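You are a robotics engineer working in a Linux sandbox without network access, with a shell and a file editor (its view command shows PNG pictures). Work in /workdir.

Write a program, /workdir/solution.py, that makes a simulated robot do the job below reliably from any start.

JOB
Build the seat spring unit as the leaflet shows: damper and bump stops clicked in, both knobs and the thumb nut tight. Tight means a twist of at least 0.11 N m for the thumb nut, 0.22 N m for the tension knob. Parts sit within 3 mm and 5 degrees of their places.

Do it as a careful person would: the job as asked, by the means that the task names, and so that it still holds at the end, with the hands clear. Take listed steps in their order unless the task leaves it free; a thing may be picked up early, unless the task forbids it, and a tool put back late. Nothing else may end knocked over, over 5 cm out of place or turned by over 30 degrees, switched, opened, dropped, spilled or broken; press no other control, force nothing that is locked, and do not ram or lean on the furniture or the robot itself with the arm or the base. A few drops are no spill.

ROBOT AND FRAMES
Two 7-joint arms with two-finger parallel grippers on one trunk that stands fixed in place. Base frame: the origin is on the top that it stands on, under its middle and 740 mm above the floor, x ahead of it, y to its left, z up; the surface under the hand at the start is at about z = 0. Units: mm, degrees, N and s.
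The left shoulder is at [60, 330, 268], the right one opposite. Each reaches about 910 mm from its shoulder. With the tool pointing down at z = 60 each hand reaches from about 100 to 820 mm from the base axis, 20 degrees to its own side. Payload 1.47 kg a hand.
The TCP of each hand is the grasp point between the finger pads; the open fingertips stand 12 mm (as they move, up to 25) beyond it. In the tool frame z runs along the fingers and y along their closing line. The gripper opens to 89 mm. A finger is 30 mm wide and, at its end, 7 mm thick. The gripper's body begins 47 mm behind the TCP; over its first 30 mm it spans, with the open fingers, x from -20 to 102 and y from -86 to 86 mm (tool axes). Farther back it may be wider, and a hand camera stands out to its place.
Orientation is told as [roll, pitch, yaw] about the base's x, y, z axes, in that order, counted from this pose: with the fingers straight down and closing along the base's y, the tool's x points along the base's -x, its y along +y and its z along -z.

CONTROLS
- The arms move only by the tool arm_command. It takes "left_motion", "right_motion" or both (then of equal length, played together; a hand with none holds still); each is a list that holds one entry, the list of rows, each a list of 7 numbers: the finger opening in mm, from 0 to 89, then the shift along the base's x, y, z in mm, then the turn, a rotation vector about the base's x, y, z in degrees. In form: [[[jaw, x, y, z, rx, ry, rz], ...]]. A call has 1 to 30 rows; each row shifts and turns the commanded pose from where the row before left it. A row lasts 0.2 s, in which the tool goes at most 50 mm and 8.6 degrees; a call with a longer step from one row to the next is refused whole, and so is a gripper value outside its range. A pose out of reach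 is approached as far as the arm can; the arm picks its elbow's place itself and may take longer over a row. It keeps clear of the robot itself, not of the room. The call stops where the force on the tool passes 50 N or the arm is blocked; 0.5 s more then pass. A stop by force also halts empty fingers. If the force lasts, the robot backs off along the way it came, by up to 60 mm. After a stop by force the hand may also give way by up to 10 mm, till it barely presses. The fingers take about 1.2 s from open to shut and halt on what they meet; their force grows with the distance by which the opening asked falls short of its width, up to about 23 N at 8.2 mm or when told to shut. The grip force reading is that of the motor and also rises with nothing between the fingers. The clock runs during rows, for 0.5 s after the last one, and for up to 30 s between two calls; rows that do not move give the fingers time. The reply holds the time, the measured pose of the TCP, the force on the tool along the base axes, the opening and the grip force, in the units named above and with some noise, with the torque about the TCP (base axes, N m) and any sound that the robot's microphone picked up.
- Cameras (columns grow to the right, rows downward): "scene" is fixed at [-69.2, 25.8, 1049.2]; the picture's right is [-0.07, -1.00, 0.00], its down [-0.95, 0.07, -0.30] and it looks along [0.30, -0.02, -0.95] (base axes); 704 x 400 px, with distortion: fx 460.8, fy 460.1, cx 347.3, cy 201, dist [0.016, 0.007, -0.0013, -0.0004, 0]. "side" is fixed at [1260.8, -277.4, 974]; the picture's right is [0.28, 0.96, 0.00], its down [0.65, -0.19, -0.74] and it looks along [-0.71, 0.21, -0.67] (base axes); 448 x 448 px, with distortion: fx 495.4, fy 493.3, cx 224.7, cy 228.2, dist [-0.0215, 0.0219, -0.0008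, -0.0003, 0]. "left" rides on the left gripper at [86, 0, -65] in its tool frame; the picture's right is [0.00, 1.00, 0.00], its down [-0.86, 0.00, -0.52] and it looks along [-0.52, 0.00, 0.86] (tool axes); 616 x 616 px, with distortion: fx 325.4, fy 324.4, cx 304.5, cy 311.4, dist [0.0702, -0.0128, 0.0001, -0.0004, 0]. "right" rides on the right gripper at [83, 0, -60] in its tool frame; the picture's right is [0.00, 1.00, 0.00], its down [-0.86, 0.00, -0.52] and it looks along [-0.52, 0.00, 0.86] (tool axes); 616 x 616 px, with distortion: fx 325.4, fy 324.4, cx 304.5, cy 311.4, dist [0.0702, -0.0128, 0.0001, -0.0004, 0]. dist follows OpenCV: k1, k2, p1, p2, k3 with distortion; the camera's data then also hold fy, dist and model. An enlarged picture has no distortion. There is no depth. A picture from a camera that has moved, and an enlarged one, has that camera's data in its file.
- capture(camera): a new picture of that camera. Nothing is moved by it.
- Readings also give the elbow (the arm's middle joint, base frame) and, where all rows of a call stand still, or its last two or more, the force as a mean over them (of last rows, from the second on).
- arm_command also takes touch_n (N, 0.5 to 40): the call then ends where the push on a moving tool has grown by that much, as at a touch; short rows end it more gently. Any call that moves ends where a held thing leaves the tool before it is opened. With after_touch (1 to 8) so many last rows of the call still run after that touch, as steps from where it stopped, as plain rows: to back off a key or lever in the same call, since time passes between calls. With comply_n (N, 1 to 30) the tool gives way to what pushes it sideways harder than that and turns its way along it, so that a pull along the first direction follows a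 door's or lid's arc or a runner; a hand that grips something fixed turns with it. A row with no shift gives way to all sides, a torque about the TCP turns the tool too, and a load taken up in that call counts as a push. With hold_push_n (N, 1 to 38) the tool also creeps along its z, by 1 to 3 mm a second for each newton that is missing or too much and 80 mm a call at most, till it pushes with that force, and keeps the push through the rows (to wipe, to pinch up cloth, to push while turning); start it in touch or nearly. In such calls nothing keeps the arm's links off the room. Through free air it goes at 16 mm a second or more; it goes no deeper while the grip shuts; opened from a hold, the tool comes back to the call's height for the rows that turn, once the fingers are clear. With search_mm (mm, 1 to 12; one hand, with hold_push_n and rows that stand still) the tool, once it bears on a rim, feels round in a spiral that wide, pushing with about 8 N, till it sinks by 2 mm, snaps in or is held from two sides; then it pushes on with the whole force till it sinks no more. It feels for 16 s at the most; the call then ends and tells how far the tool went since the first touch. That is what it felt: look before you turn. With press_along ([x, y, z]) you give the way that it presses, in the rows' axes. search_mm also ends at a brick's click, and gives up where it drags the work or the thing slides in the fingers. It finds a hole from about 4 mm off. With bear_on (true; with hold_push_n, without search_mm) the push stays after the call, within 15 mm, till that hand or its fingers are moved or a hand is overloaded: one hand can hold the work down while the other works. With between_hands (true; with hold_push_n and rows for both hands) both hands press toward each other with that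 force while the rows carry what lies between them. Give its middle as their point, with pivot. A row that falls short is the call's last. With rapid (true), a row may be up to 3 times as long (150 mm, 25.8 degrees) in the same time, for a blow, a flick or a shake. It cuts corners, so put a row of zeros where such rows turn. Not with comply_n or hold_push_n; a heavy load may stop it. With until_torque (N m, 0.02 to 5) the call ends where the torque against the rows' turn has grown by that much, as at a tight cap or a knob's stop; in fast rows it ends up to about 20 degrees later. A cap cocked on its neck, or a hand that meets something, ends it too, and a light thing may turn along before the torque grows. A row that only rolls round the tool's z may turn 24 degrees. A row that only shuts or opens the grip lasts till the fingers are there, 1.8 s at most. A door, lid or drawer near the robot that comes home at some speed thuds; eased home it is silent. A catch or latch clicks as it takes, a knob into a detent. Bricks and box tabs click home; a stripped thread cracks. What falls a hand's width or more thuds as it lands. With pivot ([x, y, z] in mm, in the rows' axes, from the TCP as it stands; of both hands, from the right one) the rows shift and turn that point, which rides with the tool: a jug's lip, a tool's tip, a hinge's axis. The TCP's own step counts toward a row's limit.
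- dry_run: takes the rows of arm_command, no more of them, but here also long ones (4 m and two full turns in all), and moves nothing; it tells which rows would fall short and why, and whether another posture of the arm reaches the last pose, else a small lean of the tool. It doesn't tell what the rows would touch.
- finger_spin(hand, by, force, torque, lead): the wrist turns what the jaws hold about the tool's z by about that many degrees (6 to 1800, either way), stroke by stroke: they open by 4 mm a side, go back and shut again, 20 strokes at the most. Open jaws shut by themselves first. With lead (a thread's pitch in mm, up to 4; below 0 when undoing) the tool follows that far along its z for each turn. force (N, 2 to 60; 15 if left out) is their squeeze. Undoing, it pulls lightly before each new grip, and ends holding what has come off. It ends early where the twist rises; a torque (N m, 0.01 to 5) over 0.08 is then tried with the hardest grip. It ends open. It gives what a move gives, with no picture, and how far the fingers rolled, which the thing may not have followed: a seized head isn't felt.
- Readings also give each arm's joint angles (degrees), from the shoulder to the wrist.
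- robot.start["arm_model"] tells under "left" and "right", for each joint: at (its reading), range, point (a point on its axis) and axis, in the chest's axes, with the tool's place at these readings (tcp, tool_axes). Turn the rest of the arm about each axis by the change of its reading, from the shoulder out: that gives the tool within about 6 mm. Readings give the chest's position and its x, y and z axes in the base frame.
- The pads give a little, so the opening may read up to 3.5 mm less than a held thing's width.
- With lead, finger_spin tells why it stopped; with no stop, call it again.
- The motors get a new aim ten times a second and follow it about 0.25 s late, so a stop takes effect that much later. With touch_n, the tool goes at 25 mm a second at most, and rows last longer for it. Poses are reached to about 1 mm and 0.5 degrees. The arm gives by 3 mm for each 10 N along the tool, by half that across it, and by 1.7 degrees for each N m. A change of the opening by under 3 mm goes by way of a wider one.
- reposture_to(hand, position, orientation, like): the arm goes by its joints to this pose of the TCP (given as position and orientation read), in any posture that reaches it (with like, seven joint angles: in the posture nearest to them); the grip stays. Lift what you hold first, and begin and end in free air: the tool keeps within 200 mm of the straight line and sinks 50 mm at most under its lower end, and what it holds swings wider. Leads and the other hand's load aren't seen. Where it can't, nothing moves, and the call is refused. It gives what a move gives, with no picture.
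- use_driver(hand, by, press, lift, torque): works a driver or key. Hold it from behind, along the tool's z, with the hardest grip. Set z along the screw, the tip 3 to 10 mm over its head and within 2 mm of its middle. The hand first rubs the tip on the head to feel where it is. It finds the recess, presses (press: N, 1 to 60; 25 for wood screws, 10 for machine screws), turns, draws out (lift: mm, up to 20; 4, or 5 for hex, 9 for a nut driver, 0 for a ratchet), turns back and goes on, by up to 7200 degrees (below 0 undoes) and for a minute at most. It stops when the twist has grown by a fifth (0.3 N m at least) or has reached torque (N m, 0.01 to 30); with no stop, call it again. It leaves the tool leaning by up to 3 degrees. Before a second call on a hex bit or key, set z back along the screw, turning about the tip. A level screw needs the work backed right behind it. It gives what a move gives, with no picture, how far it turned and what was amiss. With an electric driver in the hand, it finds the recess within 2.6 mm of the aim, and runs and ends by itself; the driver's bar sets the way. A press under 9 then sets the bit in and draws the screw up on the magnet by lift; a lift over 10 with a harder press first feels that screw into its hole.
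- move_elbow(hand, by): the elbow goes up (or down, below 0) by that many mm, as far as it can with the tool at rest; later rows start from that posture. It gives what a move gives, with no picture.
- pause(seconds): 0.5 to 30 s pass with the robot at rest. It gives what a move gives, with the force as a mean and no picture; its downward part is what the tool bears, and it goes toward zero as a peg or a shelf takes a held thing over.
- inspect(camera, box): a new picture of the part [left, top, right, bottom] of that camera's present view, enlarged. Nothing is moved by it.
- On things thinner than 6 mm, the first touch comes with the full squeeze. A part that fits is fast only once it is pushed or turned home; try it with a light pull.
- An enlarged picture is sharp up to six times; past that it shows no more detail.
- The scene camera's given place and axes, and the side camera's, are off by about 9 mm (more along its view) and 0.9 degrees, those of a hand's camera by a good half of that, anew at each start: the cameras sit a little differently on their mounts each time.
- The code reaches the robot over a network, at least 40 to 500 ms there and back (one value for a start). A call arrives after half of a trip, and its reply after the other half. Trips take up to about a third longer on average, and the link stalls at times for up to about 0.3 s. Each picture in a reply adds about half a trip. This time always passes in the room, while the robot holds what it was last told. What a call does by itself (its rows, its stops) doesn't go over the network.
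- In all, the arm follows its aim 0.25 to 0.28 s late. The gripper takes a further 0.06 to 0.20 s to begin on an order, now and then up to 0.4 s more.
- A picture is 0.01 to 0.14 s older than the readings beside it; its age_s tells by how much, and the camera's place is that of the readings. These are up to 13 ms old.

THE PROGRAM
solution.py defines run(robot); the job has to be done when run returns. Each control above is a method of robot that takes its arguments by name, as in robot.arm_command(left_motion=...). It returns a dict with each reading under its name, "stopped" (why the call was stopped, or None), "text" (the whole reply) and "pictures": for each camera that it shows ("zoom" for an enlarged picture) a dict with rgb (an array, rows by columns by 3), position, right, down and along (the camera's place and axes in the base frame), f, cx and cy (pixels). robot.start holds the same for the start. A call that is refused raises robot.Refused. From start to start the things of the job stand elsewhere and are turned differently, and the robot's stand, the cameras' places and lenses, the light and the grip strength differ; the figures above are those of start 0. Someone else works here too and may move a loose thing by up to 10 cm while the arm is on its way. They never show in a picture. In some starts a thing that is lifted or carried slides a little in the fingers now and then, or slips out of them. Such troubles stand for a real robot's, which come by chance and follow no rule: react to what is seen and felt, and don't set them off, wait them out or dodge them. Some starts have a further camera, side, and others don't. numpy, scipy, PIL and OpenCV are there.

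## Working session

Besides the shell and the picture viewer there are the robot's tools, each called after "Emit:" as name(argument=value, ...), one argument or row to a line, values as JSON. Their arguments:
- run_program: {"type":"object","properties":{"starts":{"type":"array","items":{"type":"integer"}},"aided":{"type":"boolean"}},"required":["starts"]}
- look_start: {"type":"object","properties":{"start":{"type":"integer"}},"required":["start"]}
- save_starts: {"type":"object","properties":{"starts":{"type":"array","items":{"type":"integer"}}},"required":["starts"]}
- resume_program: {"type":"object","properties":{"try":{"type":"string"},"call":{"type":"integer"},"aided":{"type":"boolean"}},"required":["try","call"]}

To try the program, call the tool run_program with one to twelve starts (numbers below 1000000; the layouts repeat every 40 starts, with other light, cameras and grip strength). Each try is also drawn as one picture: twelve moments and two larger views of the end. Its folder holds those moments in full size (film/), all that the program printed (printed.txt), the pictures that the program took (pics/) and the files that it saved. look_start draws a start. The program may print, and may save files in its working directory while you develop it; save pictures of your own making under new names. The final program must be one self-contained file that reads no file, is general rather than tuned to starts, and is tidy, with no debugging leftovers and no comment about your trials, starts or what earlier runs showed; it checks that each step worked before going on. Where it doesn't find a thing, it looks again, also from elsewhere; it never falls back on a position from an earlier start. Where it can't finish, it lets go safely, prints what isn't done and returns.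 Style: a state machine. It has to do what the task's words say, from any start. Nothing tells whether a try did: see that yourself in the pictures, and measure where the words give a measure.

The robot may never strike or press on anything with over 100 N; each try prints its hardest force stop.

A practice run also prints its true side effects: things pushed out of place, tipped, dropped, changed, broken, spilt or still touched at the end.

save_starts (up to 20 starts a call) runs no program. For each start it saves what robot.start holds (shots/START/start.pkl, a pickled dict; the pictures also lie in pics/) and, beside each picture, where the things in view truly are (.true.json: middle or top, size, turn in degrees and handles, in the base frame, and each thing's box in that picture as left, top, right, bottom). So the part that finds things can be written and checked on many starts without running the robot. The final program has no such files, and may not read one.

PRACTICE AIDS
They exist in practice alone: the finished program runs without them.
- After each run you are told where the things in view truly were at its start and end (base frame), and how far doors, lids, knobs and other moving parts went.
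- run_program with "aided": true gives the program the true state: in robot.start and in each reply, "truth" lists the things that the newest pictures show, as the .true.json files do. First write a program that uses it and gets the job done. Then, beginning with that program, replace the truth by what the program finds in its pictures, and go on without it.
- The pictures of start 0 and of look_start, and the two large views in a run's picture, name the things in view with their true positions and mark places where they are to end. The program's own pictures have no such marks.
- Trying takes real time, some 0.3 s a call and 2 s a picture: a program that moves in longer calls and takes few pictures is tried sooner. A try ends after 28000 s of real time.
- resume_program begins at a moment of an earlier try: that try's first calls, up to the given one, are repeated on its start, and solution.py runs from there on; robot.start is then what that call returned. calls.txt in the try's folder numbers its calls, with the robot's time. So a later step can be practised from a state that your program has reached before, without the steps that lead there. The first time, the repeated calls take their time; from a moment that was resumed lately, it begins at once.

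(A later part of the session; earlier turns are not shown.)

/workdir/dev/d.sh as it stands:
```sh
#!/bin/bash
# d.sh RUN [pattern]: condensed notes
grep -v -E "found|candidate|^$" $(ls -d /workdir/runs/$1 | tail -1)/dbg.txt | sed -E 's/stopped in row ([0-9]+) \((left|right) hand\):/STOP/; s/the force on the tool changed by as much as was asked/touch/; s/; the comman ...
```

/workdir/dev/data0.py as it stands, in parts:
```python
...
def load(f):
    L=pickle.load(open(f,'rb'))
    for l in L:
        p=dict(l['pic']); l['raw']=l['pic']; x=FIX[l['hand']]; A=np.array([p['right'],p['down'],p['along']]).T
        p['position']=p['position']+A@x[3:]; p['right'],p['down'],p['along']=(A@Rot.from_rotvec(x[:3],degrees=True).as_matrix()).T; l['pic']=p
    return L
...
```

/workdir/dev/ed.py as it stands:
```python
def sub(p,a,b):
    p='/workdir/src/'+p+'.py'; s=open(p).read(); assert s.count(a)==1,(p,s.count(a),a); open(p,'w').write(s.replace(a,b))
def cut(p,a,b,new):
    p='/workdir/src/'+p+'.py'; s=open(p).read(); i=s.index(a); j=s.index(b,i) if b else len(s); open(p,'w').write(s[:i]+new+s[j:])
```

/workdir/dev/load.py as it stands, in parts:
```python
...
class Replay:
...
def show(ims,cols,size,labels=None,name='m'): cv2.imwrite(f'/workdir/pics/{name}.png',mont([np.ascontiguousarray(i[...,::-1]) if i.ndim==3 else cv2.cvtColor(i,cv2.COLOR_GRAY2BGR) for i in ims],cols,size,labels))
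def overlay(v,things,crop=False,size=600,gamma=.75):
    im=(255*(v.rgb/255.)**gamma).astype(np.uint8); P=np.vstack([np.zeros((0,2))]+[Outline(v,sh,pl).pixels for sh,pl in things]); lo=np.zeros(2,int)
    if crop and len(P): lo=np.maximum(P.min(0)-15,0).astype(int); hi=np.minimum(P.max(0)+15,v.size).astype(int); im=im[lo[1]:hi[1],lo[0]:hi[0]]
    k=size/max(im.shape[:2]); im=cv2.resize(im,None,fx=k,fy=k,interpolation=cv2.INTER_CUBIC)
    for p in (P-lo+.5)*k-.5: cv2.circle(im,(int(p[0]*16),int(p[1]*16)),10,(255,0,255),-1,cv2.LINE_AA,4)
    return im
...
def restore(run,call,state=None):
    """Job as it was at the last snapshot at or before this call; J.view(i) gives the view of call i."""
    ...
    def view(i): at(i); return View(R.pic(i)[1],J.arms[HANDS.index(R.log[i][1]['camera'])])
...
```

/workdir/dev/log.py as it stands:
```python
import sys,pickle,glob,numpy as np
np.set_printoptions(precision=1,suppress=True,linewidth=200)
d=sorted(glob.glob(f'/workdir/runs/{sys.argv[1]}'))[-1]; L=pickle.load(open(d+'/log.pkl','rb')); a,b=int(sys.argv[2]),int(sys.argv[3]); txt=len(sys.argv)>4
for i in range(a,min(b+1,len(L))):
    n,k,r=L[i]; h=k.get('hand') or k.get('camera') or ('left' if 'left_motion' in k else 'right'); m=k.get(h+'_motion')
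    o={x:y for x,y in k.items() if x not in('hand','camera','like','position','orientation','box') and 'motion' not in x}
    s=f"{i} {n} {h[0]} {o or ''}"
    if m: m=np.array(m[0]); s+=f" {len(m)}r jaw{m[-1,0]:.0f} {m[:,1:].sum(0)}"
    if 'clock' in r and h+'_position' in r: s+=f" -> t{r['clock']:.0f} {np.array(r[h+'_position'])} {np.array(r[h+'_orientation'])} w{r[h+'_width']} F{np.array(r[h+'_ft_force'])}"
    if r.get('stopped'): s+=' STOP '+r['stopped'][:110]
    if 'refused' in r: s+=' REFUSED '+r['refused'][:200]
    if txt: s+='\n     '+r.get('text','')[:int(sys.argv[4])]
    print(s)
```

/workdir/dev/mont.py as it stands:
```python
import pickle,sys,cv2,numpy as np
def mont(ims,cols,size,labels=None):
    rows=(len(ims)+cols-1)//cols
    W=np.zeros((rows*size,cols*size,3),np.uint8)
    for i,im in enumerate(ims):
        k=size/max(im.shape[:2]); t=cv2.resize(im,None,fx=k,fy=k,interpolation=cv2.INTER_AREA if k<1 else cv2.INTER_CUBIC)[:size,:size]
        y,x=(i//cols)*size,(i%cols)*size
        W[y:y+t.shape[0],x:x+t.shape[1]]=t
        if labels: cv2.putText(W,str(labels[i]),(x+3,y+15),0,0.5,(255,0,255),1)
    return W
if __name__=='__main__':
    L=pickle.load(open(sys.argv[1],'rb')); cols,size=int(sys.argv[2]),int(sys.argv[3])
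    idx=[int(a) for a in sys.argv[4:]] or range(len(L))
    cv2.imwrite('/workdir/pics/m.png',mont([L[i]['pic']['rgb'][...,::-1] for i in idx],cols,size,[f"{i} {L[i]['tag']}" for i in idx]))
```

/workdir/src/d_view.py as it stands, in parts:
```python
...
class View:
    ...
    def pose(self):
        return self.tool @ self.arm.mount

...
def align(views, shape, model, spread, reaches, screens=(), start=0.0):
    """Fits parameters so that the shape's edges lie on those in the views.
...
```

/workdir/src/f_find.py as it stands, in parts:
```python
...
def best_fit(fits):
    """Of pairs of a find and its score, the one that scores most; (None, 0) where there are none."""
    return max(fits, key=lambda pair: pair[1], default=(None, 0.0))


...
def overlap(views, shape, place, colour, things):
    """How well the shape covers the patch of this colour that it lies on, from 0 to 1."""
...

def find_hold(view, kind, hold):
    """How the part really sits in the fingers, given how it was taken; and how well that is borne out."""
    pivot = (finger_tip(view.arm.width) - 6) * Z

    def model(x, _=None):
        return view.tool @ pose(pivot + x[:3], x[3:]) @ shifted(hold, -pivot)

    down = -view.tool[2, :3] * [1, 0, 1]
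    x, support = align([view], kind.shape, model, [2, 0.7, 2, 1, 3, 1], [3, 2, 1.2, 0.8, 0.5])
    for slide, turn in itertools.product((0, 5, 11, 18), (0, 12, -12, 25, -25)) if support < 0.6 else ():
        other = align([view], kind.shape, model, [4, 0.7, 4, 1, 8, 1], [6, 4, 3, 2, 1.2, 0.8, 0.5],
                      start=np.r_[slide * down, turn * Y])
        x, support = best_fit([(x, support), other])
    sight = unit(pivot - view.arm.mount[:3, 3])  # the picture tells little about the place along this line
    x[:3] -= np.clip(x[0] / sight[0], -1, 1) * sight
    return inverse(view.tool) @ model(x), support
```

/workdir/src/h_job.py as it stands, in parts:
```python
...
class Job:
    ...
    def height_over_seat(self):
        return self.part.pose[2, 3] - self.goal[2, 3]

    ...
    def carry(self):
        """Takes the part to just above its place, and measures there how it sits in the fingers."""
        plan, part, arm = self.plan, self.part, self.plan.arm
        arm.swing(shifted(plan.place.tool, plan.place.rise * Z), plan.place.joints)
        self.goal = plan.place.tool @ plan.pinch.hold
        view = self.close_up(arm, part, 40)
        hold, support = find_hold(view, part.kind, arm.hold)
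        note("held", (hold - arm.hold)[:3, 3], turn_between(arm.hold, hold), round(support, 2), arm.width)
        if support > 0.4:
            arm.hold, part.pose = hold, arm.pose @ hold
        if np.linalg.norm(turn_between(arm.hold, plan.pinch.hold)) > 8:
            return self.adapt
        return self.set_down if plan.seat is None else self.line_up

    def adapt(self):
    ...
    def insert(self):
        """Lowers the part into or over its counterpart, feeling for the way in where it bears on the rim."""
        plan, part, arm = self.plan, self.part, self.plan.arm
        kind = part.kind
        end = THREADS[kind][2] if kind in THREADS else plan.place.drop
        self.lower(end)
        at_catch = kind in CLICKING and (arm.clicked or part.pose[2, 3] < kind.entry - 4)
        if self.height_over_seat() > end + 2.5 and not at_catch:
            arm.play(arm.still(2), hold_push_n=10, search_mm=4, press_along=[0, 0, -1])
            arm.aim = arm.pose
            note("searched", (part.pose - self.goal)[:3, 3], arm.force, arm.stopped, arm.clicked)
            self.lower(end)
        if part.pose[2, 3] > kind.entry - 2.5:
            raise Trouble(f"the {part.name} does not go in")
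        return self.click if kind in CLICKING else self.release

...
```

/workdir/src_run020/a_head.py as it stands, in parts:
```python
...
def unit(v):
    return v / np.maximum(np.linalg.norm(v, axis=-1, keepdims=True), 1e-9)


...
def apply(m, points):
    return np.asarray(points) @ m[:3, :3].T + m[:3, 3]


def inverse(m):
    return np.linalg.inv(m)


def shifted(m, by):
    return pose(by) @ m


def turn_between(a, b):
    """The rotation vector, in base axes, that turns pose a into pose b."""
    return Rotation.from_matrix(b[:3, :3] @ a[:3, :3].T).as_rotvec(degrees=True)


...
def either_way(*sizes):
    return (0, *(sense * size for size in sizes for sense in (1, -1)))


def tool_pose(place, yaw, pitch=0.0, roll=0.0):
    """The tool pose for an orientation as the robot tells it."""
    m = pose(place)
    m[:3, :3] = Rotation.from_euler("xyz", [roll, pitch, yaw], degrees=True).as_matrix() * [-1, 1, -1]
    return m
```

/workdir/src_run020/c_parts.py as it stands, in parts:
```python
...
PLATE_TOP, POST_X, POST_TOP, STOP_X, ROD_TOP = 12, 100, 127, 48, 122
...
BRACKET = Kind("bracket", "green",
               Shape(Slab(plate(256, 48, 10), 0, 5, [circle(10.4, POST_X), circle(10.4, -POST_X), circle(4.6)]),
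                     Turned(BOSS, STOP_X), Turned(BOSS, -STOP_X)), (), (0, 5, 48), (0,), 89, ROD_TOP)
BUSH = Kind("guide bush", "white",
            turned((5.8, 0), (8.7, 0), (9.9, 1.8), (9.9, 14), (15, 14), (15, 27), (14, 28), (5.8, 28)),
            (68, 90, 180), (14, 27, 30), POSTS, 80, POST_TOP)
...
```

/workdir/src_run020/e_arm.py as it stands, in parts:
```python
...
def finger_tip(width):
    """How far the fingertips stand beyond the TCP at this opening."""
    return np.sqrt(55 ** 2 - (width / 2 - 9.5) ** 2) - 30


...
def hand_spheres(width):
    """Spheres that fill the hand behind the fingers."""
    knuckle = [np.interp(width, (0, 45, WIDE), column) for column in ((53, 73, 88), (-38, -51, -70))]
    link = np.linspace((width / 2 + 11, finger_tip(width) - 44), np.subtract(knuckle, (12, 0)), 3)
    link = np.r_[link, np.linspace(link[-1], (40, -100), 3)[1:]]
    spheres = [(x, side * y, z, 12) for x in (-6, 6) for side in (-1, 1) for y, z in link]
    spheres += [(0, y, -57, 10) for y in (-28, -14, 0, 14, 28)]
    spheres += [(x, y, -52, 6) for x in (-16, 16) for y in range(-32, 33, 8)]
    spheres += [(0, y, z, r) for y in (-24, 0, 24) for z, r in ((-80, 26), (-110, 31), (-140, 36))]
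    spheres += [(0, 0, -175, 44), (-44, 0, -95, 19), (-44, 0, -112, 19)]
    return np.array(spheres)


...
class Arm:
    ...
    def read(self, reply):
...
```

```bash
cd /workdir; export OMP_NUM_THREADS=1; cat > /tmp/t7.py <<'E'
import sys; sys.path.insert(0,'/workdir/dev')
from load import *
out=[]
for d in sorted(glob.glob('runs/01[5-7]_*')+glob.glob('runs/020_*')):
    run=os.path.basename(d)
    try: snaps=pickle.load(open(d+'/snap.pkl','rb')); log=pickle.load(open(d+'/log.pkl','rb'))
    except Exception as e: continue
    for s in snaps:
        if s['state'] not in('release',) or s['part'] is None: continue
        name=s['things'][s['part']][0]
        if name=='damper': continue
        base=[t[1] for t in s['things'] if t[0]=='base'][0]
        n,k,r=log[s['call']]
        h='left' if 'left_motion' in k else 'right'
        if f'{h}_position' not in r: continue
        ro,pi,ya=r[f'{h}_orientation']; T=tool_pose(r[f'{h}_position'],ya,pi,ro)
        for x in (0,100,-100):
            p=apply(inverse(T)@base,[x,0,127 if x else 122])
            if p[2]<-50 and abs(p[0])<46 and abs(p[1])<50: out.append((p[0].round(1),p[1].round(1),p[2].round(1),run,name,x,pi))
for o in sorted(out): print(*o)
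E
python /tmp/t7.py; python -c "
import pickle;s=pickle.load(open('/workdir/shots/1/start.pkl','rb'));print(s['arm_model']['right']['range'])"
```

```text
-45.3 -25.4 -82.5 016_start19 bump stop 100 -3.6
-45.1 -26.2 -85.9 020_start35 bump stop -100 -0.1
-44.6 -25.9 -85.6 017_start23 bump stop 100 -0.1
-43.9 -26.3 -86.5 017_start21 bump stop -100 0.2
-43.9 24.5 -81.4 020_start34 bump stop 0 0.0
-43.8 -26.8 -86.9 016_start4 bump stop 100 0.2
-43.1 -23.4 -80.1 016_start2 bump stop 0 -0.1
-43.0 -24.4 -80.5 015_start9 bump stop 0 0.0
-42.5 23.2 -79.7 017_start16 bump stop 0 -0.1
-42.3 -23.0 -80.7 017_start27 bump stop 0 0.0
-42.1 -24.1 -81.1 016_start17 bump stop 0 0.3
-42.1 -23.9 -80.3 015_start6 bump stop 0 -0.1
-42.1 24.0 -80.0 015_start6 bump stop 0 0.1
-42.1 25.2 -80.8 020_start36 bump stop 0 -0.1
-42.0 -24.6 -77.2 017_start23 bump stop 0 0.1
-42.0 -23.9 -80.0 020_start31 bump stop 0 0.2
-42.0 23.7 -80.7 015_start9 bump stop 0 0.4
-42.0 24.9 -81.2 017_start10 bump stop 0 -0.2
-42.0 25.2 -80.8 016_start7 bump stop 0 0.3
-41.9 -24.7 -75.1 017_start23 bump stop 0 0.3
-41.9 24.0 -80.2 016_start16 bump stop 0 0.0
-41.9 24.1 -80.9 020_start1 bump stop 0 -0.2
-41.9 24.2 -80.1 020_start33 bump stop 0 0.1
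-41.8 -24.7 -82.0 016_start5 bump stop 0 0.2
-41.8 22.6 -80.6 016_start5 bump stop 0 0.0
-41.8 23.0 -80.3 015_start14 bump stop 0 -0.3
-41.8 24.3 -80.3 016_start18 bump stop 0 0.0
-41.7 -24.1 -80.6 016_start18 bump stop 0 0.1
-41.7 -23.9 -81.0 017_start27 bump stop 0 0.2
-41.6 24.4 -79.8 020_start0 bump stop 0 0.0
-41.5 23.4 -80.8 017_start28 bump stop 0 0.0
-41.5 23.7 -81.1 020_start39 bump stop 0 0.3
-41.4 23.8 -75.6 017_start26 bump stop 0 -0.1
-41.3 -24.5 -79.4 015_start10 bump stop 0 0.1
-41.3 24.0 -80.2 016_start15 bump stop 0 0.3
-41.3 25.0 -80.1 015_start10 bump stop 0 0.0
-41.2 -24.7 -80.9 017_start28 bump stop 0 0.9
-41.2 -23.0 -79.9 016_start7 bump stop 0 0.0
-41.2 24.3 -80.6 016_start17 bump stop 0 0.2
-41.2 24.8 -80.1 020_start39 bump stop 0 0.2
-41.1 -24.8 -81.1 017_start10 bump stop 0 0.3
-41.1 -23.7 -80.2 016_start15 bump stop 0 0.0
-41.0 -23.0 -80.4 020_start36 bump stop 0 0.1
-41.0 23.7 -80.1 017_start29 bump stop 0 0.1
-40.9 -23.6 -82.0 017_start26 bump stop 0 0.3
-40.9 -23.5 -81.0 017_start22 bump stop 0 0.1
-40.9 24.0 -81.8 017_start21 bump stop 0 0.2
-40.8 -25.2 -80.7 017_start25 bump stop 0 0.4
-40.8 -23.9 -81.9 020_start33 bump stop 0 0.0
-40.8 23.3 -80.5 017_start22 bump stop 0 0.0
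-40.8 23.4 -81.2 020_start35 bump stop 0 0.2
-40.7 24.3 -81.4 016_start19 bump stop 0 -0.1
-40.5 -24.4 -78.7 017_start12 bump stop 0 0.5
-40.4 25.0 -80.3 016_start3 bump stop 0 0.2
-40.2 -25.4 -71.9 017_start28 guide bush 0 60.4
-40.2 -24.8 -80.7 020_start32 bump stop 0 0.6
-40.1 24.2 -81.0 016_start11 bump stop 0 0.2
-39.8 23.4 -80.2 016_start2 bump stop 0 0.9
-39.6 -23.5 -80.9 020_start1 bump stop 0 0.8
-34.6 -23.7 -83.2 016_start4 bump stop 0 4.1
34.2 -12.6 -75.8 017_start12 bump stop 0 -7.2
34.7 13.0 -92.2 016_start3 bump stop -100 -15.2
35.0 12.9 -91.9 020_start20 bump stop 100 -14.7
35.5 -2.2 -89.7 017_start16 bump stop -100 -9.7
36.3 -15.1 -91.3 020_start34 bump stop -100 -14.3
36.5 -1.7 -92.7 020_start38 bump stop 100 -9.1
37.3 -0.2 -88.6 016_start16 bump stop -100 -8.3
37.6 1.2 -91.5 020_start32 bump stop 100 -8.0
37.8 -1.6 -92.0 020_start31 bump stop -100 -8.0
38.1 -0.0 -90.6 017_start25 bump stop -100 -7.9
38.7 -0.7 -92.0 017_start29 bump stop -100 -8.0
39.0 -0.1 -91.8 015_start14 bump stop -100 -7.9
40.4 0.1 -91.5 020_start20 bump stop -100 -7.7
41.4 24.7 -82.6 016_start19 bump stop 0 -3.6
41.5 23.9 -81.1 020_start35 bump stop 0 -0.1
41.9 24.3 -80.4 017_start23 bump stop 0 -0.1
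42.2 24.6 -81.3 017_start21 bump stop 0 0.2
42.6 -25.7 -86.6 020_start34 bump stop 100 0.0
42.6 23.6 -81.6 016_start4 bump stop 0 0.2
43.3 26.1 -85.7 015_start9 bump stop -100 0.0
43.3 27.0 -84.8 016_start2 bump stop -100 -0.1
44.1 -26.8 -84.6 017_start16 bump stop 100 -0.1
44.2 -25.2 -86.4 020_start36 bump stop 100 -0.1
44.3 26.3 -85.5 016_start17 bump stop -100 0.3
44.3 26.4 -85.5 015_start6 bump stop -100 -0.1
44.3 26.6 -84.7 020_start31 bump stop 100 0.2
44.3 27.0 -85.3 017_start27 bump stop 100 0.0
44.5 -27.5 -85.3 015_start14 bump stop 100 -0.3
44.5 -26.3 -86.1 020_start1 bump stop 100 -0.2
44.5 -26.1 -84.9 020_start33 bump stop 100 0.1
44.5 -25.1 -85.7 016_start7 bump stop 100 0.3
44.6 -26.2 -85.2 016_start16 bump stop 100 0.0
44.6 -26.0 -85.3 016_start18 bump stop 100 0.0
44.6 -25.8 -85.0 015_start6 bump stop 100 0.1
44.6 25.5 -79.7 017_start23 bump stop -100 0.3
44.7 -26.3 -85.0 015_start9 bump stop 100 0.4
44.7 -26.1 -85.0 020_start0 bump stop 100 0.0
44.7 25.2 -82.4 017_start23 bump stop 100 0.1
44.7 26.2 -85.4 016_start18 bump stop -100 0.1
44.8 -24.8 -86.8 017_start10 bump stop 100 -0.2
44.9 25.1 -86.8 016_start5 bump stop -100 0.2
45.0 -27.2 -85.1 016_start5 bump stop 100 0.0
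45.0 26.0 -84.4 015_start10 bump stop -100 0.1
45.0 26.1 -85.6 017_start27 bump stop -100 0.2
45.1 -26.6 -85.6 017_start28 bump stop 100 0.0
45.1 -26.5 -84.6 016_start15 bump stop 100 0.3
45.2 25.7 -84.5 017_start28 bump stop -100 0.9
45.3 -26.0 -80.6 017_start26 bump stop 100 -0.1
45.3 -25.3 -84.9 020_start39 bump stop 100 0.2
45.3 -25.0 -85.7 015_start10 bump stop 100 0.0
45.4 -25.8 -85.7 020_start39 bump stop -100 0.3
45.4 26.5 -85.0 016_start15 bump stop -100 0.0
45.4 26.9 -84.5 016_start7 bump stop -100 0.0
45.5 -26.4 -84.9 017_start29 bump stop 100 0.1
45.5 27.0 -85.6 017_start22 bump stop -100 0.1
45.6 -25.5 -85.4 016_start17 bump stop 100 0.2
45.6 25.1 -85.5 017_start25 bump stop 100 0.4
45.6 26.6 -86.2 017_start26 bump stop -100 0.3
45.7 -26.8 -85.6 020_start35 bump stop 100 0.2
45.7 25.0 -85.8 017_start10 bump stop -100 0.3
45.7 26.1 -86.9 020_start33 bump stop -100 0.0
45.8 26.6 -84.9 020_start36 bump stop -100 0.1
46.0 -25.6 -86.2 017_start21 bump stop 100 0.2
46.0 -25.5 -86.8 016_start19 bump stop -100 -0.1
[[-175.0, 175.0], [-116.0, 118.0], [-175.0, 175.0], [-3.0, 181.0], [-175.0, 175.0], [-95.0, 178.0], [-175.0, 175.0]]
```

```bash
cd /workdir; export OMP_NUM_THREADS=1; python - <<'E'
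exec(open('dev/ed.py').read())
sub('e_arm','''    spheres += [(0, y, z, r) for y''','''    spheres += [(19, y, -76, 12) for y in (-10, 10)]
    spheres += [(0, y, z, r) for y''')
sub('f_find','''    x, support = align([view], kind.shape, model, [2, 0.7, 2, 1, 3, 1], [3, 2, 1.2, 0.8, 0.5])
    for slide, turn in itertools.product((0, 5, 11, 18), (0, 12, -12, 25, -25)) if support < 0.6 else ():
        other = align([view], kind.shape, model, [4, 0.7, 4, 1, 8, 1], [6, 4, 3, 2, 1.2, 0.8, 0.5],
                      start=np.r_[slide * down, turn * Y])
''','''    swivel = hold[:3, 2] * (kind is BRACKET and view.arm.width < 30)  # the bracket may turn about the boss that is held
    play = Y + abs(swivel)
    x, support = align([view], kind.shape, model, [2, 0.7, 2, *(1 + 2 * play)], [3, 2, 1.2, 0.8, 0.5])
    starts = itertools.product((0, 5, 11, 18), either_way(12, 25), either_way(10, 20) if swivel.any() else (0,))
    for slide, turn, twist in starts if support < 0.6 else ():
        other = align([view], kind.shape, model, [4, 0.7, 4, *(1 + 7 * play)], [6, 4, 3, 2, 1.2, 0.8, 0.5],
                      start=np.r_[slide * down, turn * Y + twist * swivel])
''')
E
cat > /tmp/t8.py <<'E'
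import sys; sys.path.insert(0,'/workdir/dev')
from load import *
ims=[]
for run,i in (('020_start1',292),('020_start1',301),('020_start1',311),('020_start1',324),('020_start0',234),('020_start0',236),('020_start38',240),('017_start29',297),('017_start16',239)):
    J=restore(run,i-1,'carry'); v=J.view(i); t=time.time()
    hold,s=find_hold(v,BRACKET,v.arm.hold); print(run,i,(hold-v.arm.hold)[:3,3],turn_between(v.arm.hold,hold),round(s,2),round(time.time()-t,1))
    ims.append(overlay(v,[(BRACKET.shape,v.tool@hold)],size=500))
show(ims,3,500)
E
python /tmp/t8.py
```

```text
020_start1 292 [12.2  2.2  7.8] [ 2.  21.1 -9.1] 0.86 4.7
020_start1 301 [8.3 2.6 3. ] [ 3.2 -0.6 -9.9] 0.9 3.9
020_start1 311 [8.6 2.6 3.3] [ 3.3 -0.5 -9.8] 0.91 3.9
020_start1 324 [8.7 2.4 5.2] [ 4.2  1.4 -9.8] 0.84 4.2
020_start0 234 [-4.4 -1.8  7.8] [ 7.3 -1.6  4.7] 0.65 0.0
020_start0 236 [ 10.4 -11.9 -20.7] [26.8 -3.5 12.6] 0.8 5.0
020_start38 240 [-1.3 -0.1  0.1] [-0.3 -4.1 -1.5] 0.69 0.0
017_start29 297 [-2.4 -0.3  2.4] [ 2.4 -2.1  2.1] 0.87 0.0
017_start16 239 [ 4.5 -1.3  3.7] [ 1.6  2.1 -4.8] 0.93 5.8
```

View /workdir/pics/m.png

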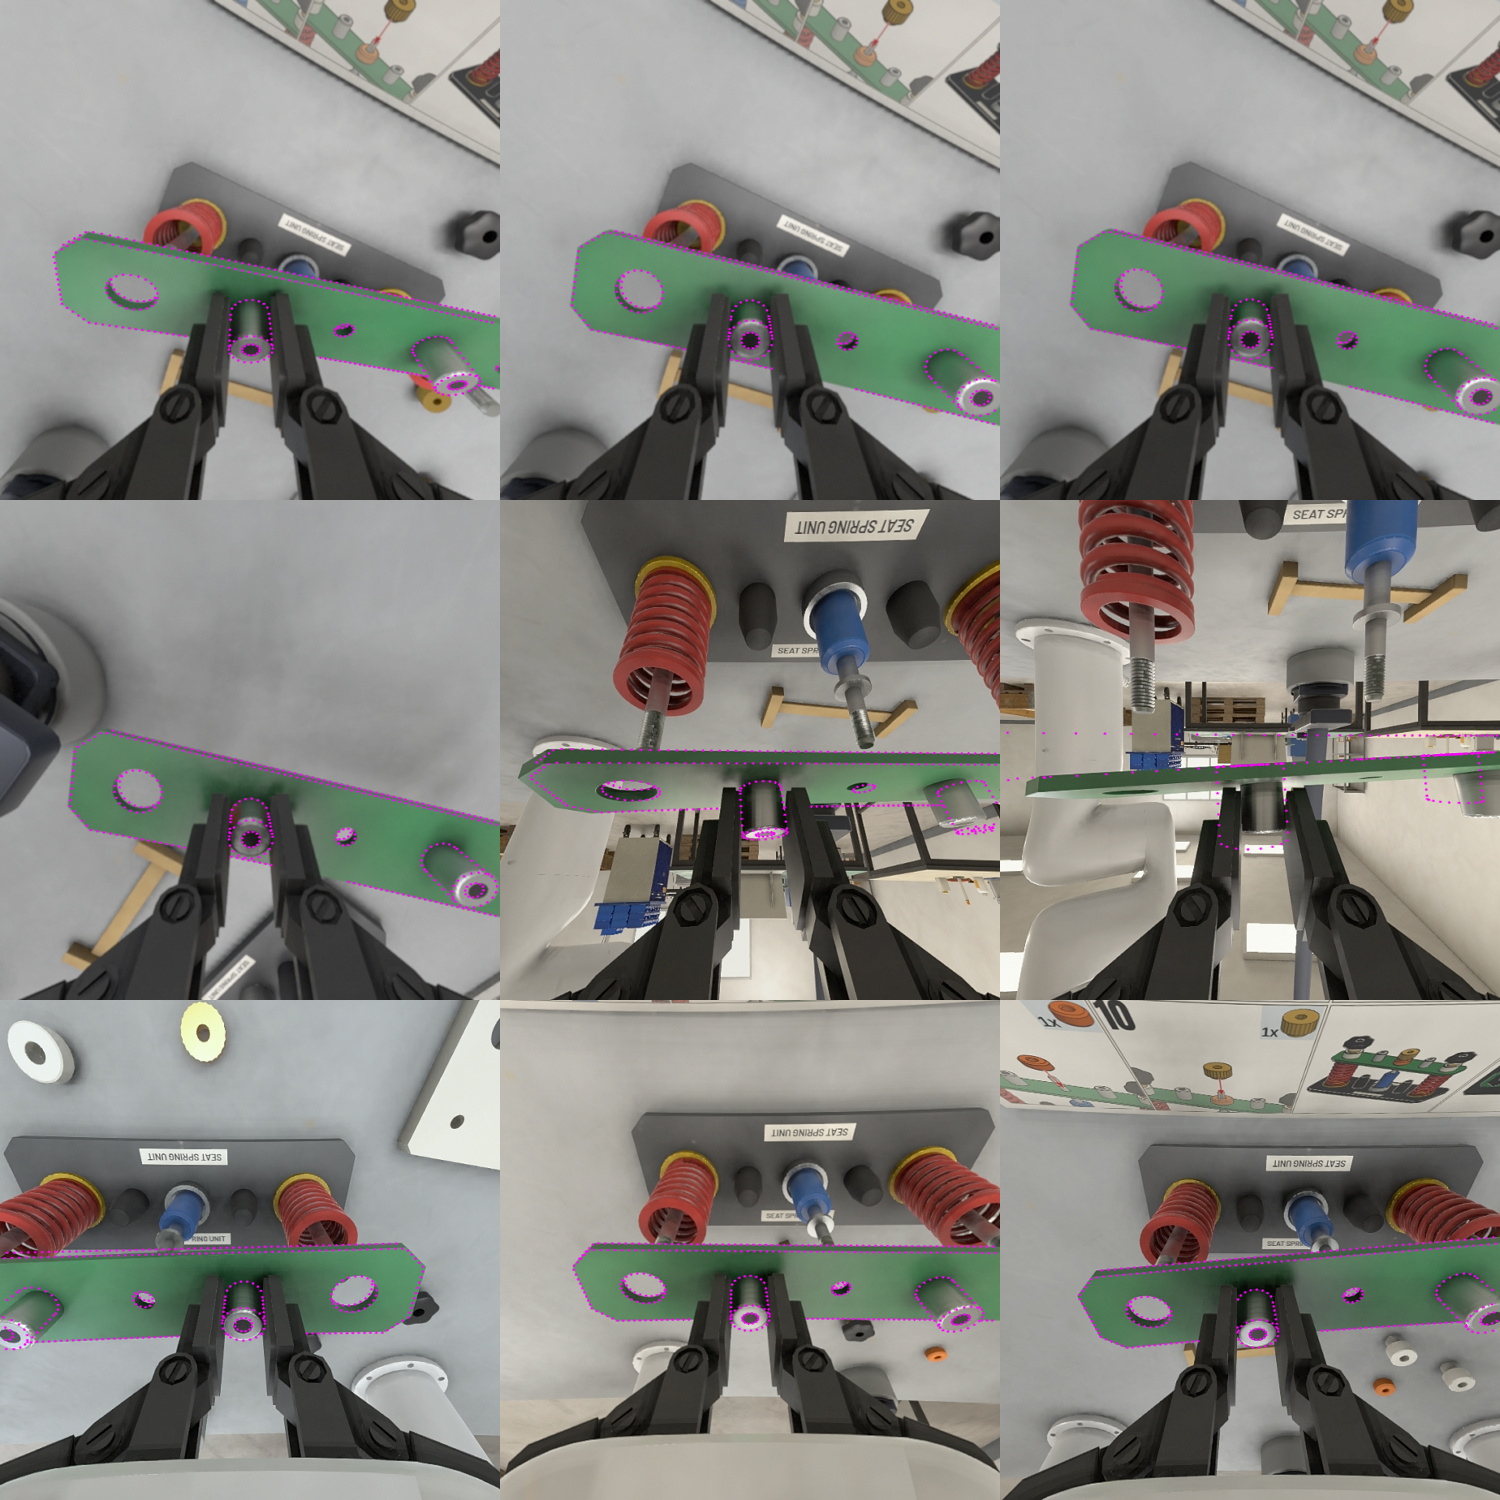

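```bash
cd /workdir; export OMP_NUM_THREADS=1; python - <<'E'
exec(open('dev/ed.py').read())
cut('f_find','def find_hold(',None,'''def find_hold(view, kind, hold):
    """How the part really sits in the fingers, given how it was taken; and how well that is borne out."""
    pivot = (finger_tip(view.arm.width) - 6) * Z
    swivels = kind is BRACKET and view.arm.width < 30  # held by a boss, it may turn about that
    boss = np.sign(apply(inverse(hold), pivot)[0]) * STOP_X * X

    def model(x, _=None):
        return view.tool @ pose(pivot + x[:3], x[3:6]) @ shifted(hold, -pivot) @ pose(boss, x[6] * Z) @ pose(-boss)

    def fit(spread, reaches, start=0.0):
        x, support = align([view], kind.shape, model, [*spread, 6 if swivels else 1e-3], reaches, start=start)
        return x, support * (overlap([view], kind.shape, model(x), kind.colour, []) if swivels else 1)

    down = -view.tool[2, :3] * [1, 0, 1]
    x, support = fit([2, 0.7, 2, 1, 3, 1], [3, 2, 1.2, 0.8, 0.5])
    starts = itertools.product((0, 5, 11, 18), either_way(12, 25), either_way(12) if swivels else (0,))
    for slide, turn, twist in starts if support < 0.6 else ():
        other = fit([4, 0.7, 4, 1, 8, 1], [6, 4, 3, 2, 1.2, 0.8, 0.5], np.r_[slide * down, turn * Y, twist])
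        x, support = best_fit([(x, support), other])
    sight = unit(pivot - view.arm.mount[:3, 3])  # the picture tells little about the place along this line
    x[:3] -= np.clip(x[0] / sight[0], -1, 1) * sight
    return inverse(view.tool) @ model(x), support
''')
E
sed -i "s/print(run,i,/print(run,i,round(overlap([v],BRACKET.shape,v.tool@hold,'green',[]),2),/" /tmp/t8.py; python /tmp/t8.py
```

```text
020_start1 292 0.82 [12.2  2.2  7.8] [ 2.  21.1 -9.1] 0.7 3.2
020_start1 301 0.83 [8.3 2.6 3. ] [ 3.2 -0.6 -9.9] 0.75 3.7
020_start1 311 0.84 [8.6 2.6 3.3] [ 3.2 -0.5 -9.8] 0.75 3.1
020_start1 324 0.8 [8.7 2.3 5.2] [ 4.2  1.4 -9.8] 0.67 3.2
020_start0 234 0.57 [-5.9 -3.3 11.2] [11.2 -0.2  7.2] 0.54 3.7
020_start0 236 0.2 [-3.5 -0.1  3.7] [ -8.7 -24.   -7.9] 0.1 3.9
020_start38 240 0.83 [-3.2  0.1  1.2] [-1.5 -2.6 -3.1] 0.78 4.0
017_start29 297 0.76 [-2.3 -0.3  2.4] [ 2.4 -2.1  2.1] 0.66 0.1
017_start16 239 0.76 [ 4.5 -1.3  3.7] [ 1.6  2.  -4.8] 0.7 3.4
```

View /workdir/pics/m.png

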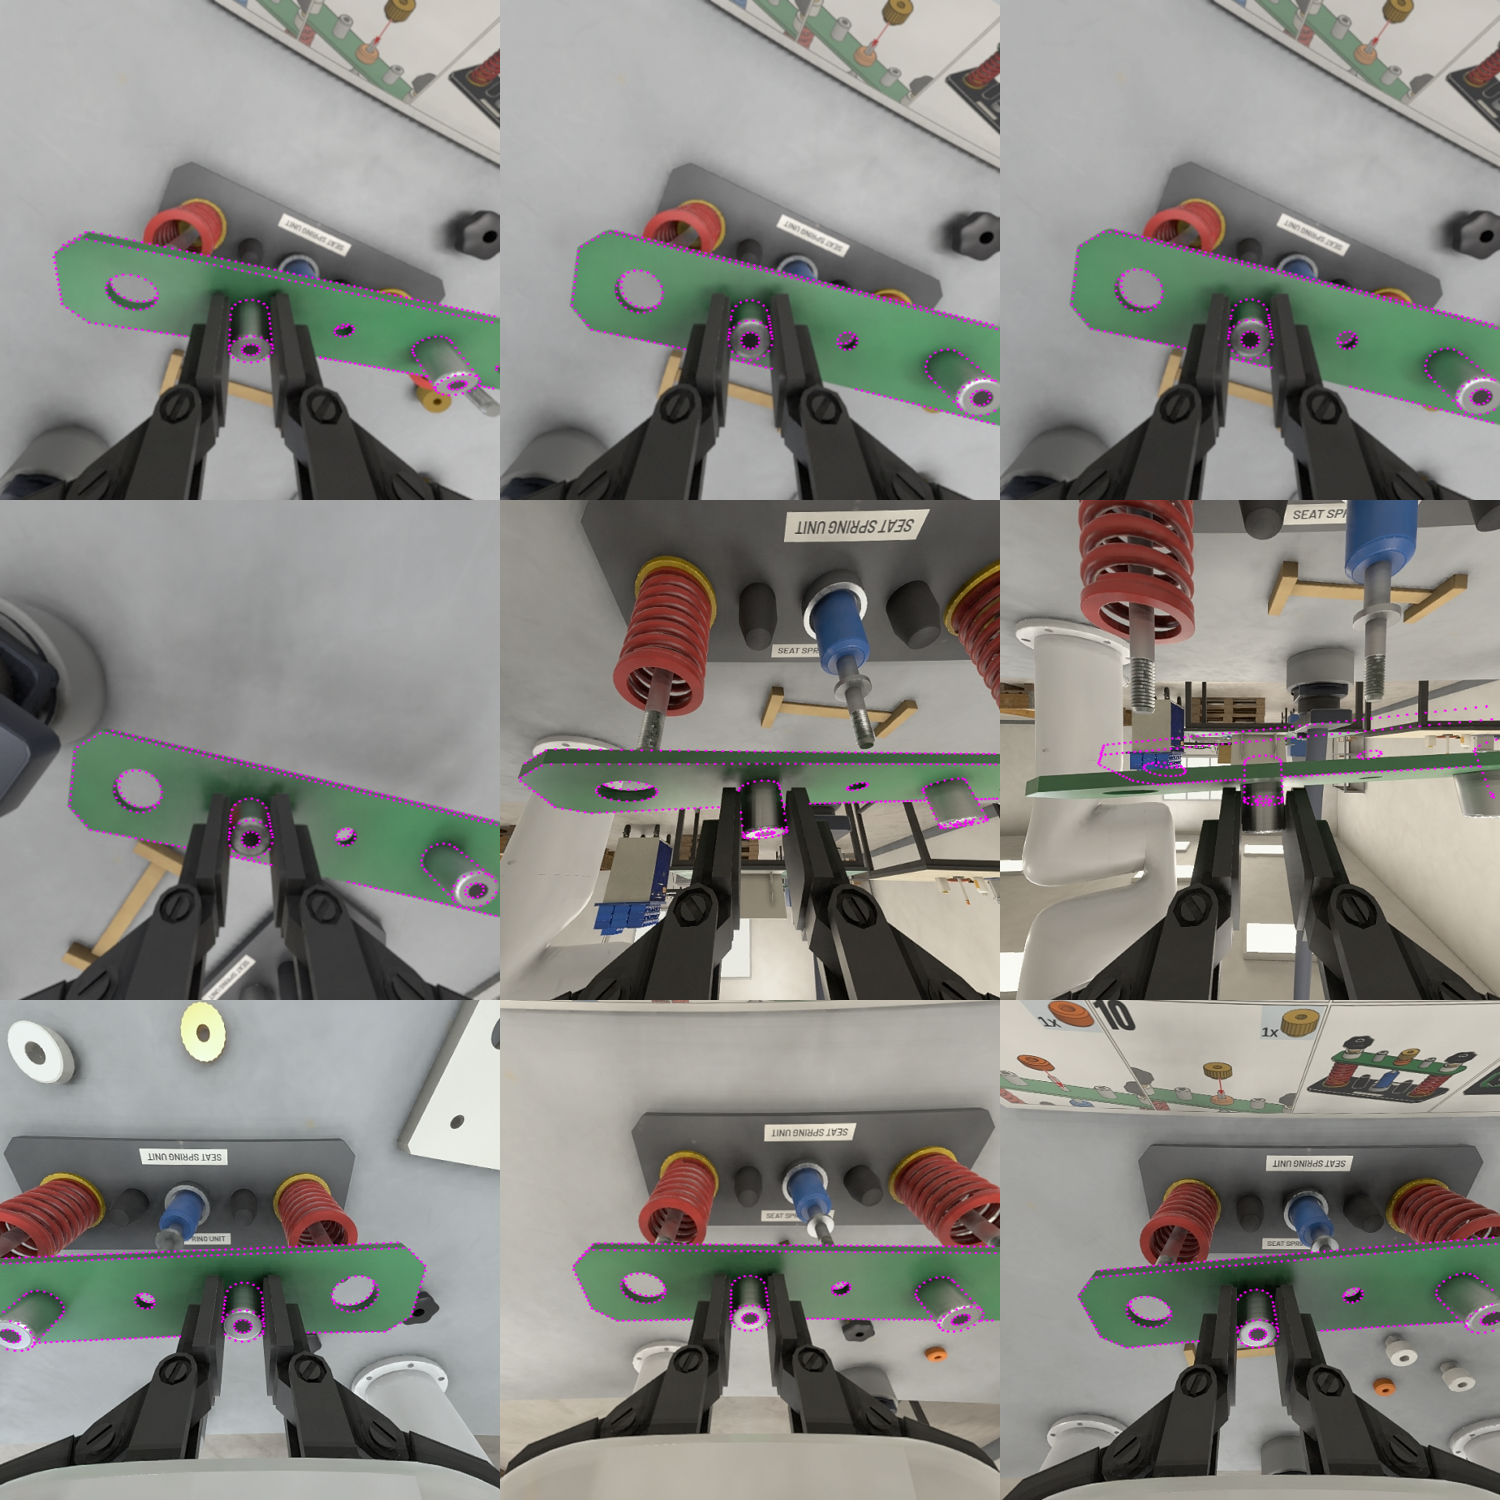

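```bash
cd /workdir; bash dev/d.sh 020_start0 170 | awk -F'[[ ]' '$2>=220 && $2<=262'; python dev/log.py 020_start0 229 244 0 | grep -v '^ *$'
```

```text
[222 442s] look_over bracket [134.5 -19.5 22.5] 24 172 0.87
[222 442s] plan bracket left 0 13.0 lean 30 drop 0
[226 455s] seen [140.2 -19.9 11.8] [0.9 0.3 0.3] 24 0.88
[229 461s] gripped 18.1 [-1. -1. 0.7]
[234 467s] held [14.4 -0.2 9.2] [-1.4 29.2 -0.8] 0.8 18.5
[234 467s] adapt 0 0.4
[236 469s] held [4.6 -0.1 7.1] [1. 3.7 -0.6] 0.59 18.5
[237 469s] base support 0.88
[237 469s] base [1.3 0.1 0.] 0.07
[238 472s] over [0.5 -0.1 39.] [-0.1 -0. 0.2]
[239 475s] down [0.8 -0.5 13.2] [-0.4 -0.7 -3.3] True False
[240 477s] down [1. -0.2 12.] [-1.2 -0.2 -2.9] True False
[241 478s] down [0.7 -0.9 2.6] [1. 0.7 -3.8] True False
[242 480s] down [0.4 -1.2 3.2] [0.5 0.4 -1.8] True False
[243 490s] searched [-10. -1.4 4.] [1.3 0.4 2.9] None False
[244 492s] down [-10.1 -2. 4.4] [1.1 0. -0.7] True False
[247 495s] check [-0.6 0.1 -0.4] 0.68
[247 495s] plan guide bush left -100 2.3 lean 0 drop 0
[252 505s] seen [268.2 -121.3 0.] [0.5 0.1 0.] 0 0.91
[255 511s] gripped 30.3 [0.1 0. -0.3]
[260 518s] held [-0.2 -0.1 -0.1] [0.1 -0.7 -0.] 0.94 30.3
[261 518s] base support 0.67
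[261 518s] base [-0.3 0.1 0.] 0.06
[262 520s] over [0. -0.5 53.4] [-0.2 0.2 -0.2]
229 arm_command l  2r jaw0 [0. 0. 0. 0. 0. 0.] -> t461 [138.4  29.3  45.7] [  0.9  -6.5 173.4] w18.1 F[-1.  -1.   0.7]
230 arm_command l  3r jaw0 [ 0.   0.  79.6  0.   0.   0. ] -> t463 [138.7  30.1 126. ] [  0.5  -6.4 173.6] w18.5 F[ 0.  -0.1 -4.5]
231 reposture_to l  -> t464 [139.2  30.3 230.2] [  0.5  -6.3 173.5] w18.5 F[-0.3 -0.9 -4.9]
232 reposture_to l  -> t466 [309.3  99.7 229.5] [   0.1  -29.9 -179.7] w18.5 F[-0.3  0.2 -6.2]
233 reposture_to l  -> t467 [308.6 100.7 173.9] [   0.1  -29.9 -179.7] w18.5 F[ 0.5  0.1 -5.3]
234 capture l 
235 reposture_to l  -> t469 [327.   98.8 183.3] [ -0.6 -59.3 179.4] w18.5 F[ 0.  -0.6 -5.2]
236 capture l 
237 capture l 
238 arm_command l {'touch_n': 9} 2r jaw0 [ 7.8  1.  -6.1 -1.   3.7  0.6] -> t472 [334.7 100.  177.1] [  1.4 -62.8 178.3] w18.5 F[ 0.5 -0.4 -4.7]
239 arm_command l {'touch_n': 9} 15r jaw0 [  0.   0. -40.   0.   0.   0.] -> t475 [335.1  99.7 151.1] [  1.7 -62.9 178. ] w18.5 F[-0.4 -0.7 -3.3] STOP stopped in row 12 (left hand): the force on the tool changed by as much as was asked; the commanded pose now l
240 arm_command l {'touch_n': 9} 6r jaw0 [  0.    0.  -14.2   0.    0.    0. ] -> t477 [335.6  99.8 149.9] [  1.7 -63.  177.7] w18.5 F[-1.2 -0.2 -2.9] STOP stopped in row 4 (left hand): the force on the tool changed by as much as was asked; the commanded pose now li
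241 arm_command l {'touch_n': 9} 6r jaw0 [  0.   0. -13.   0.   0.   0.] -> t478 [335.2  99.8 139.9] [  3.1 -63.1 176.7] w17.9 F[ 1.   0.7 -3.8] STOP stopped in row 6 (left hand): the force on the tool changed by as much as was asked; the commanded pose now li
242 arm_command l {'touch_n': 9} 3r jaw0 [ 0.   0.  -3.6  0.   0.   0. ] -> t480 [335.2  99.9 139.9] [  4.2 -63.4 175.7] w17.9 F[ 0.5  0.4 -1.8] STOP stopped in row 3 (left hand): the force on the tool changed by as much as was asked; the commanded pose now li
243 arm_command l {'hold_push_n': 10, 'search_mm': 4, 'press_along': [0, 0, -1]} 2r jaw0 [0. 0. 0. 0. 0. 0.] -> t490 [324.4 100.8 139.8] [  5.6 -64.1 175.6] w17.9 F[1.3 0.4 2.9]
244 arm_command l {'touch_n': 9} 3r jaw0 [ 0.  0. -5.  0.  0.  0.] -> t492 [324.5 101.  139.2] [  8.  -64.1 173.4] w17.9 F[ 1.1  0.  -0.7] STOP stopped in row 3 (left hand): the force on the tool changed by as much as was asked; the commanded pose now li
```

```bash
cd /workdir; python - <<'E'
exec(open('dev/ed.py').read())
sub('h_job','''            arm.hold, part.pose = hold, arm.pose @ hold
        if np.linalg''','''            arm.hold, part.pose = hold, arm.pose @ hold
        elif part.kind is BRACKET and plan.seat is not None:  # it is not brought over the posts unseen
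            plan.seat = None
            return self.adapt
        if np.linalg''')
sub('h_job','if self.height_over_seat() > end + 2.5 and not at_catch:','if self.height_over_seat() > end + (6 if kind is BRACKET else 2.5) and not at_catch:')
E
bash dev/d.sh 020_start20 150 | awk -F'[[ ]' '$2>=270 && $2<=357'; for r in 31 33 0; do grep -B4 -A3 "did not close" runs/020_start$r/dbg.txt | grep -v candid | cut -c1-150; done
```

```text
[272 519s] gripped 30.7 [0.9 0.7 0.5]
[276 523s] held [-6. 2.6 4.4] [-5.8 -2.1 -0.1] 0.62 30.6
[277 523s] base support 0.87
[277 523s] base [0.6 -0.7 -0.] 0.11
[278 524s] over [-0.2 0.7 53.5] [0.1 0. -0.2]
[279 526s] down [-0.1 -0. 43.6] [-0.1 0.8 0.8] True False
[280 527s] down [-0.1 0.3 43.7] [-0.4 0.2 0.7] True False
[281 542s] TROUBLE insert the part slipped out of the fingers
[285 546s] check [1.3 1.3 29.2] 0.13
[290 553s] again [('guide bush', array([522.7, -72.4, 13.9]), 68)]
[290 553s] missing [] 2
[294 564s] look_over guide bush [523.1 -72.6 12.9] 68 -47 0.84
[294 564s] nudge guide bush [523.1 -72.6 12.9] None
[298 598s] again [('guide bush', array([522.3, -72.4, 13.9]), 68)]
[298 598s] missing [] 2
[302 607s] look_over guide bush [523. -72.3 12.7] 68 -47 0.9
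[302 607s] nudge guide bush [523. -72.3 12.7] None
[306 642s] again [('guide bush', array([522.9, -70.8, 14.]), 0)]
[306 642s] missing [] 2
[310 650s] look_over guide bush [522.7 -71.6 13.9] 68 -47 0.94
[310 650s] plan guide bush right None 22.4 lean 45 drop 0
[315 669s] seen [514.1 -63. 8.7] [0.2 -0.8 -0.] 68 0.94
[319 676s] gripped 29.2 [-0.5 -0.7 0.6]
[324 681s] held [-0. 0.5 0.5] [-0.6 -0.1 0.5] 0.9 29.2
[334 698s] look_over guide bush [299.3 131.3 13.1] 68 2 0.86
[334 698s] plan guide bush right -100 4.8 lean 8 drop 0
[340 715s] seen [286.7 130.9 7.9] [0.3 -0. -0.] 68 0.92
[344 723s] gripped 28.8 [0.4 -1. 0.7]
[350 732s] held [-0.1 0.3 0.1] [-0.1 -0.2 -0.] 0.93 28.8
[351 732s] base support 0.93
[351 732s] base [0.3 0.9 -0.] 0.29
[352 734s] over [0.3 0. 53.2] [0.2 0.1 -0.3]
[353 737s] down [0.7 -0.2 0.1] [-0.6 -0.8 1.4] True False
[356 739s] check [0.7 -0.4 0.2] 0.92
[356 739s] plan tension knob right 100 4.5 lean 24 drop 0
[179 390s] check [-1.1 -0.6 -0.4] 0.95
[179 390s] plan spring left -100 1.1 lean 0 drop 0
[184 403s] seen [585.3 271.7  -0. ] [-0.8 -2.  -0. ] 0 0.95
[189 414s] gripped 0.0 [ 1.  -0.6 -0.4]
[189 414s] TROUBLE pick the fingers did not close on the spring as they should
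[195 423s] again [('spring', array([514.9, 241.1,  36. ]), 0)]
[195 423s] missing [] 1
[175 354s] check [-0.   1.5 -0.2] 0.97
[175 354s] plan spring left 100 0.8 lean 0 drop 0
[178 360s] seen [401.6 225.6  -0. ] [-0.2 -0.2 -0. ] 0 0.94
[182 368s] gripped 0.0 [-0.7  0.  -0.5]
[182 368s] TROUBLE pick the fingers did not close on the spring as they should
[188 377s] again [('spring', array([347.2, 258.2,  36. ]), 0)]
[129 265s] look_over spring cup [489.4 363.6   9.5] 0 -19 0.96
[129 265s] plan spring cup left -100 3.5 lean 0 drop 48
[132 281s] seen [489.3 363.3   0. ] [-0.1 -0.3  0. ] 0 0.97
[135 287s] gripped 0.0 [ 0.   0.  -0.2]
[135 287s] TROUBLE pick the fingers did not close on the spring cup as they should
[141 296s] again [('spring cup', array([426.8, 399.7,   9.5]), 0)]
[141 296s] missing [] 1
```

```bash
cd /workdir; export OMP_NUM_THREADS=1; bash dev/d.sh 020_start20 150 | awk -F'[[ ]' '$2>=258 && $2<=272'; cat > /tmp/t9.py <<'E'
import sys; sys.path.insert(0,'/workdir/dev')
from load import *
ims=[]
run='020_start20'
J=restore(run,275,'carry'); v=J.view(276)
hold,s=find_hold(v,BUSH,v.arm.hold); print((hold-v.arm.hold)[:3,3],turn_between(v.arm.hold,hold),round(s,2), v.arm.hold.round(2))
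ims+=[v.rgb,overlay(v,[(BUSH.shape,v.tool@v.arm.hold)],size=500),overlay(v,[(BUSH.shape,v.tool@hold)],size=500)]
for i in sorted(J.R.files):
    if 265<i<272 or 290<i<=294: ims.append(J.view(i).rgb)
show(ims,3,500)
E
python /tmp/t9.py
```

```text
[258 491s] check [0.2 0. 0.5] 0.35
[264 501s] check again [0.2 0.1 0.4] 0.89
[264 501s] plan guide bush right -100 3.5 lean 0 drop 0
[268 511s] seen [533.1 -276.2 0.] [0.7 -3.7 0.] 0 0.6
[272 519s] gripped 30.7 [0.9 0.7 0.5]
[-6.   2.6  4.4] [-5.8 -2.1 -0.1] 0.62 [[-1.   0.  -0.   0.8]
 [ 0.   1.   0.   0. ]
 [ 0.   0.  -1.  40. ]
 [ 0.   0.   0.   1. ]]
```

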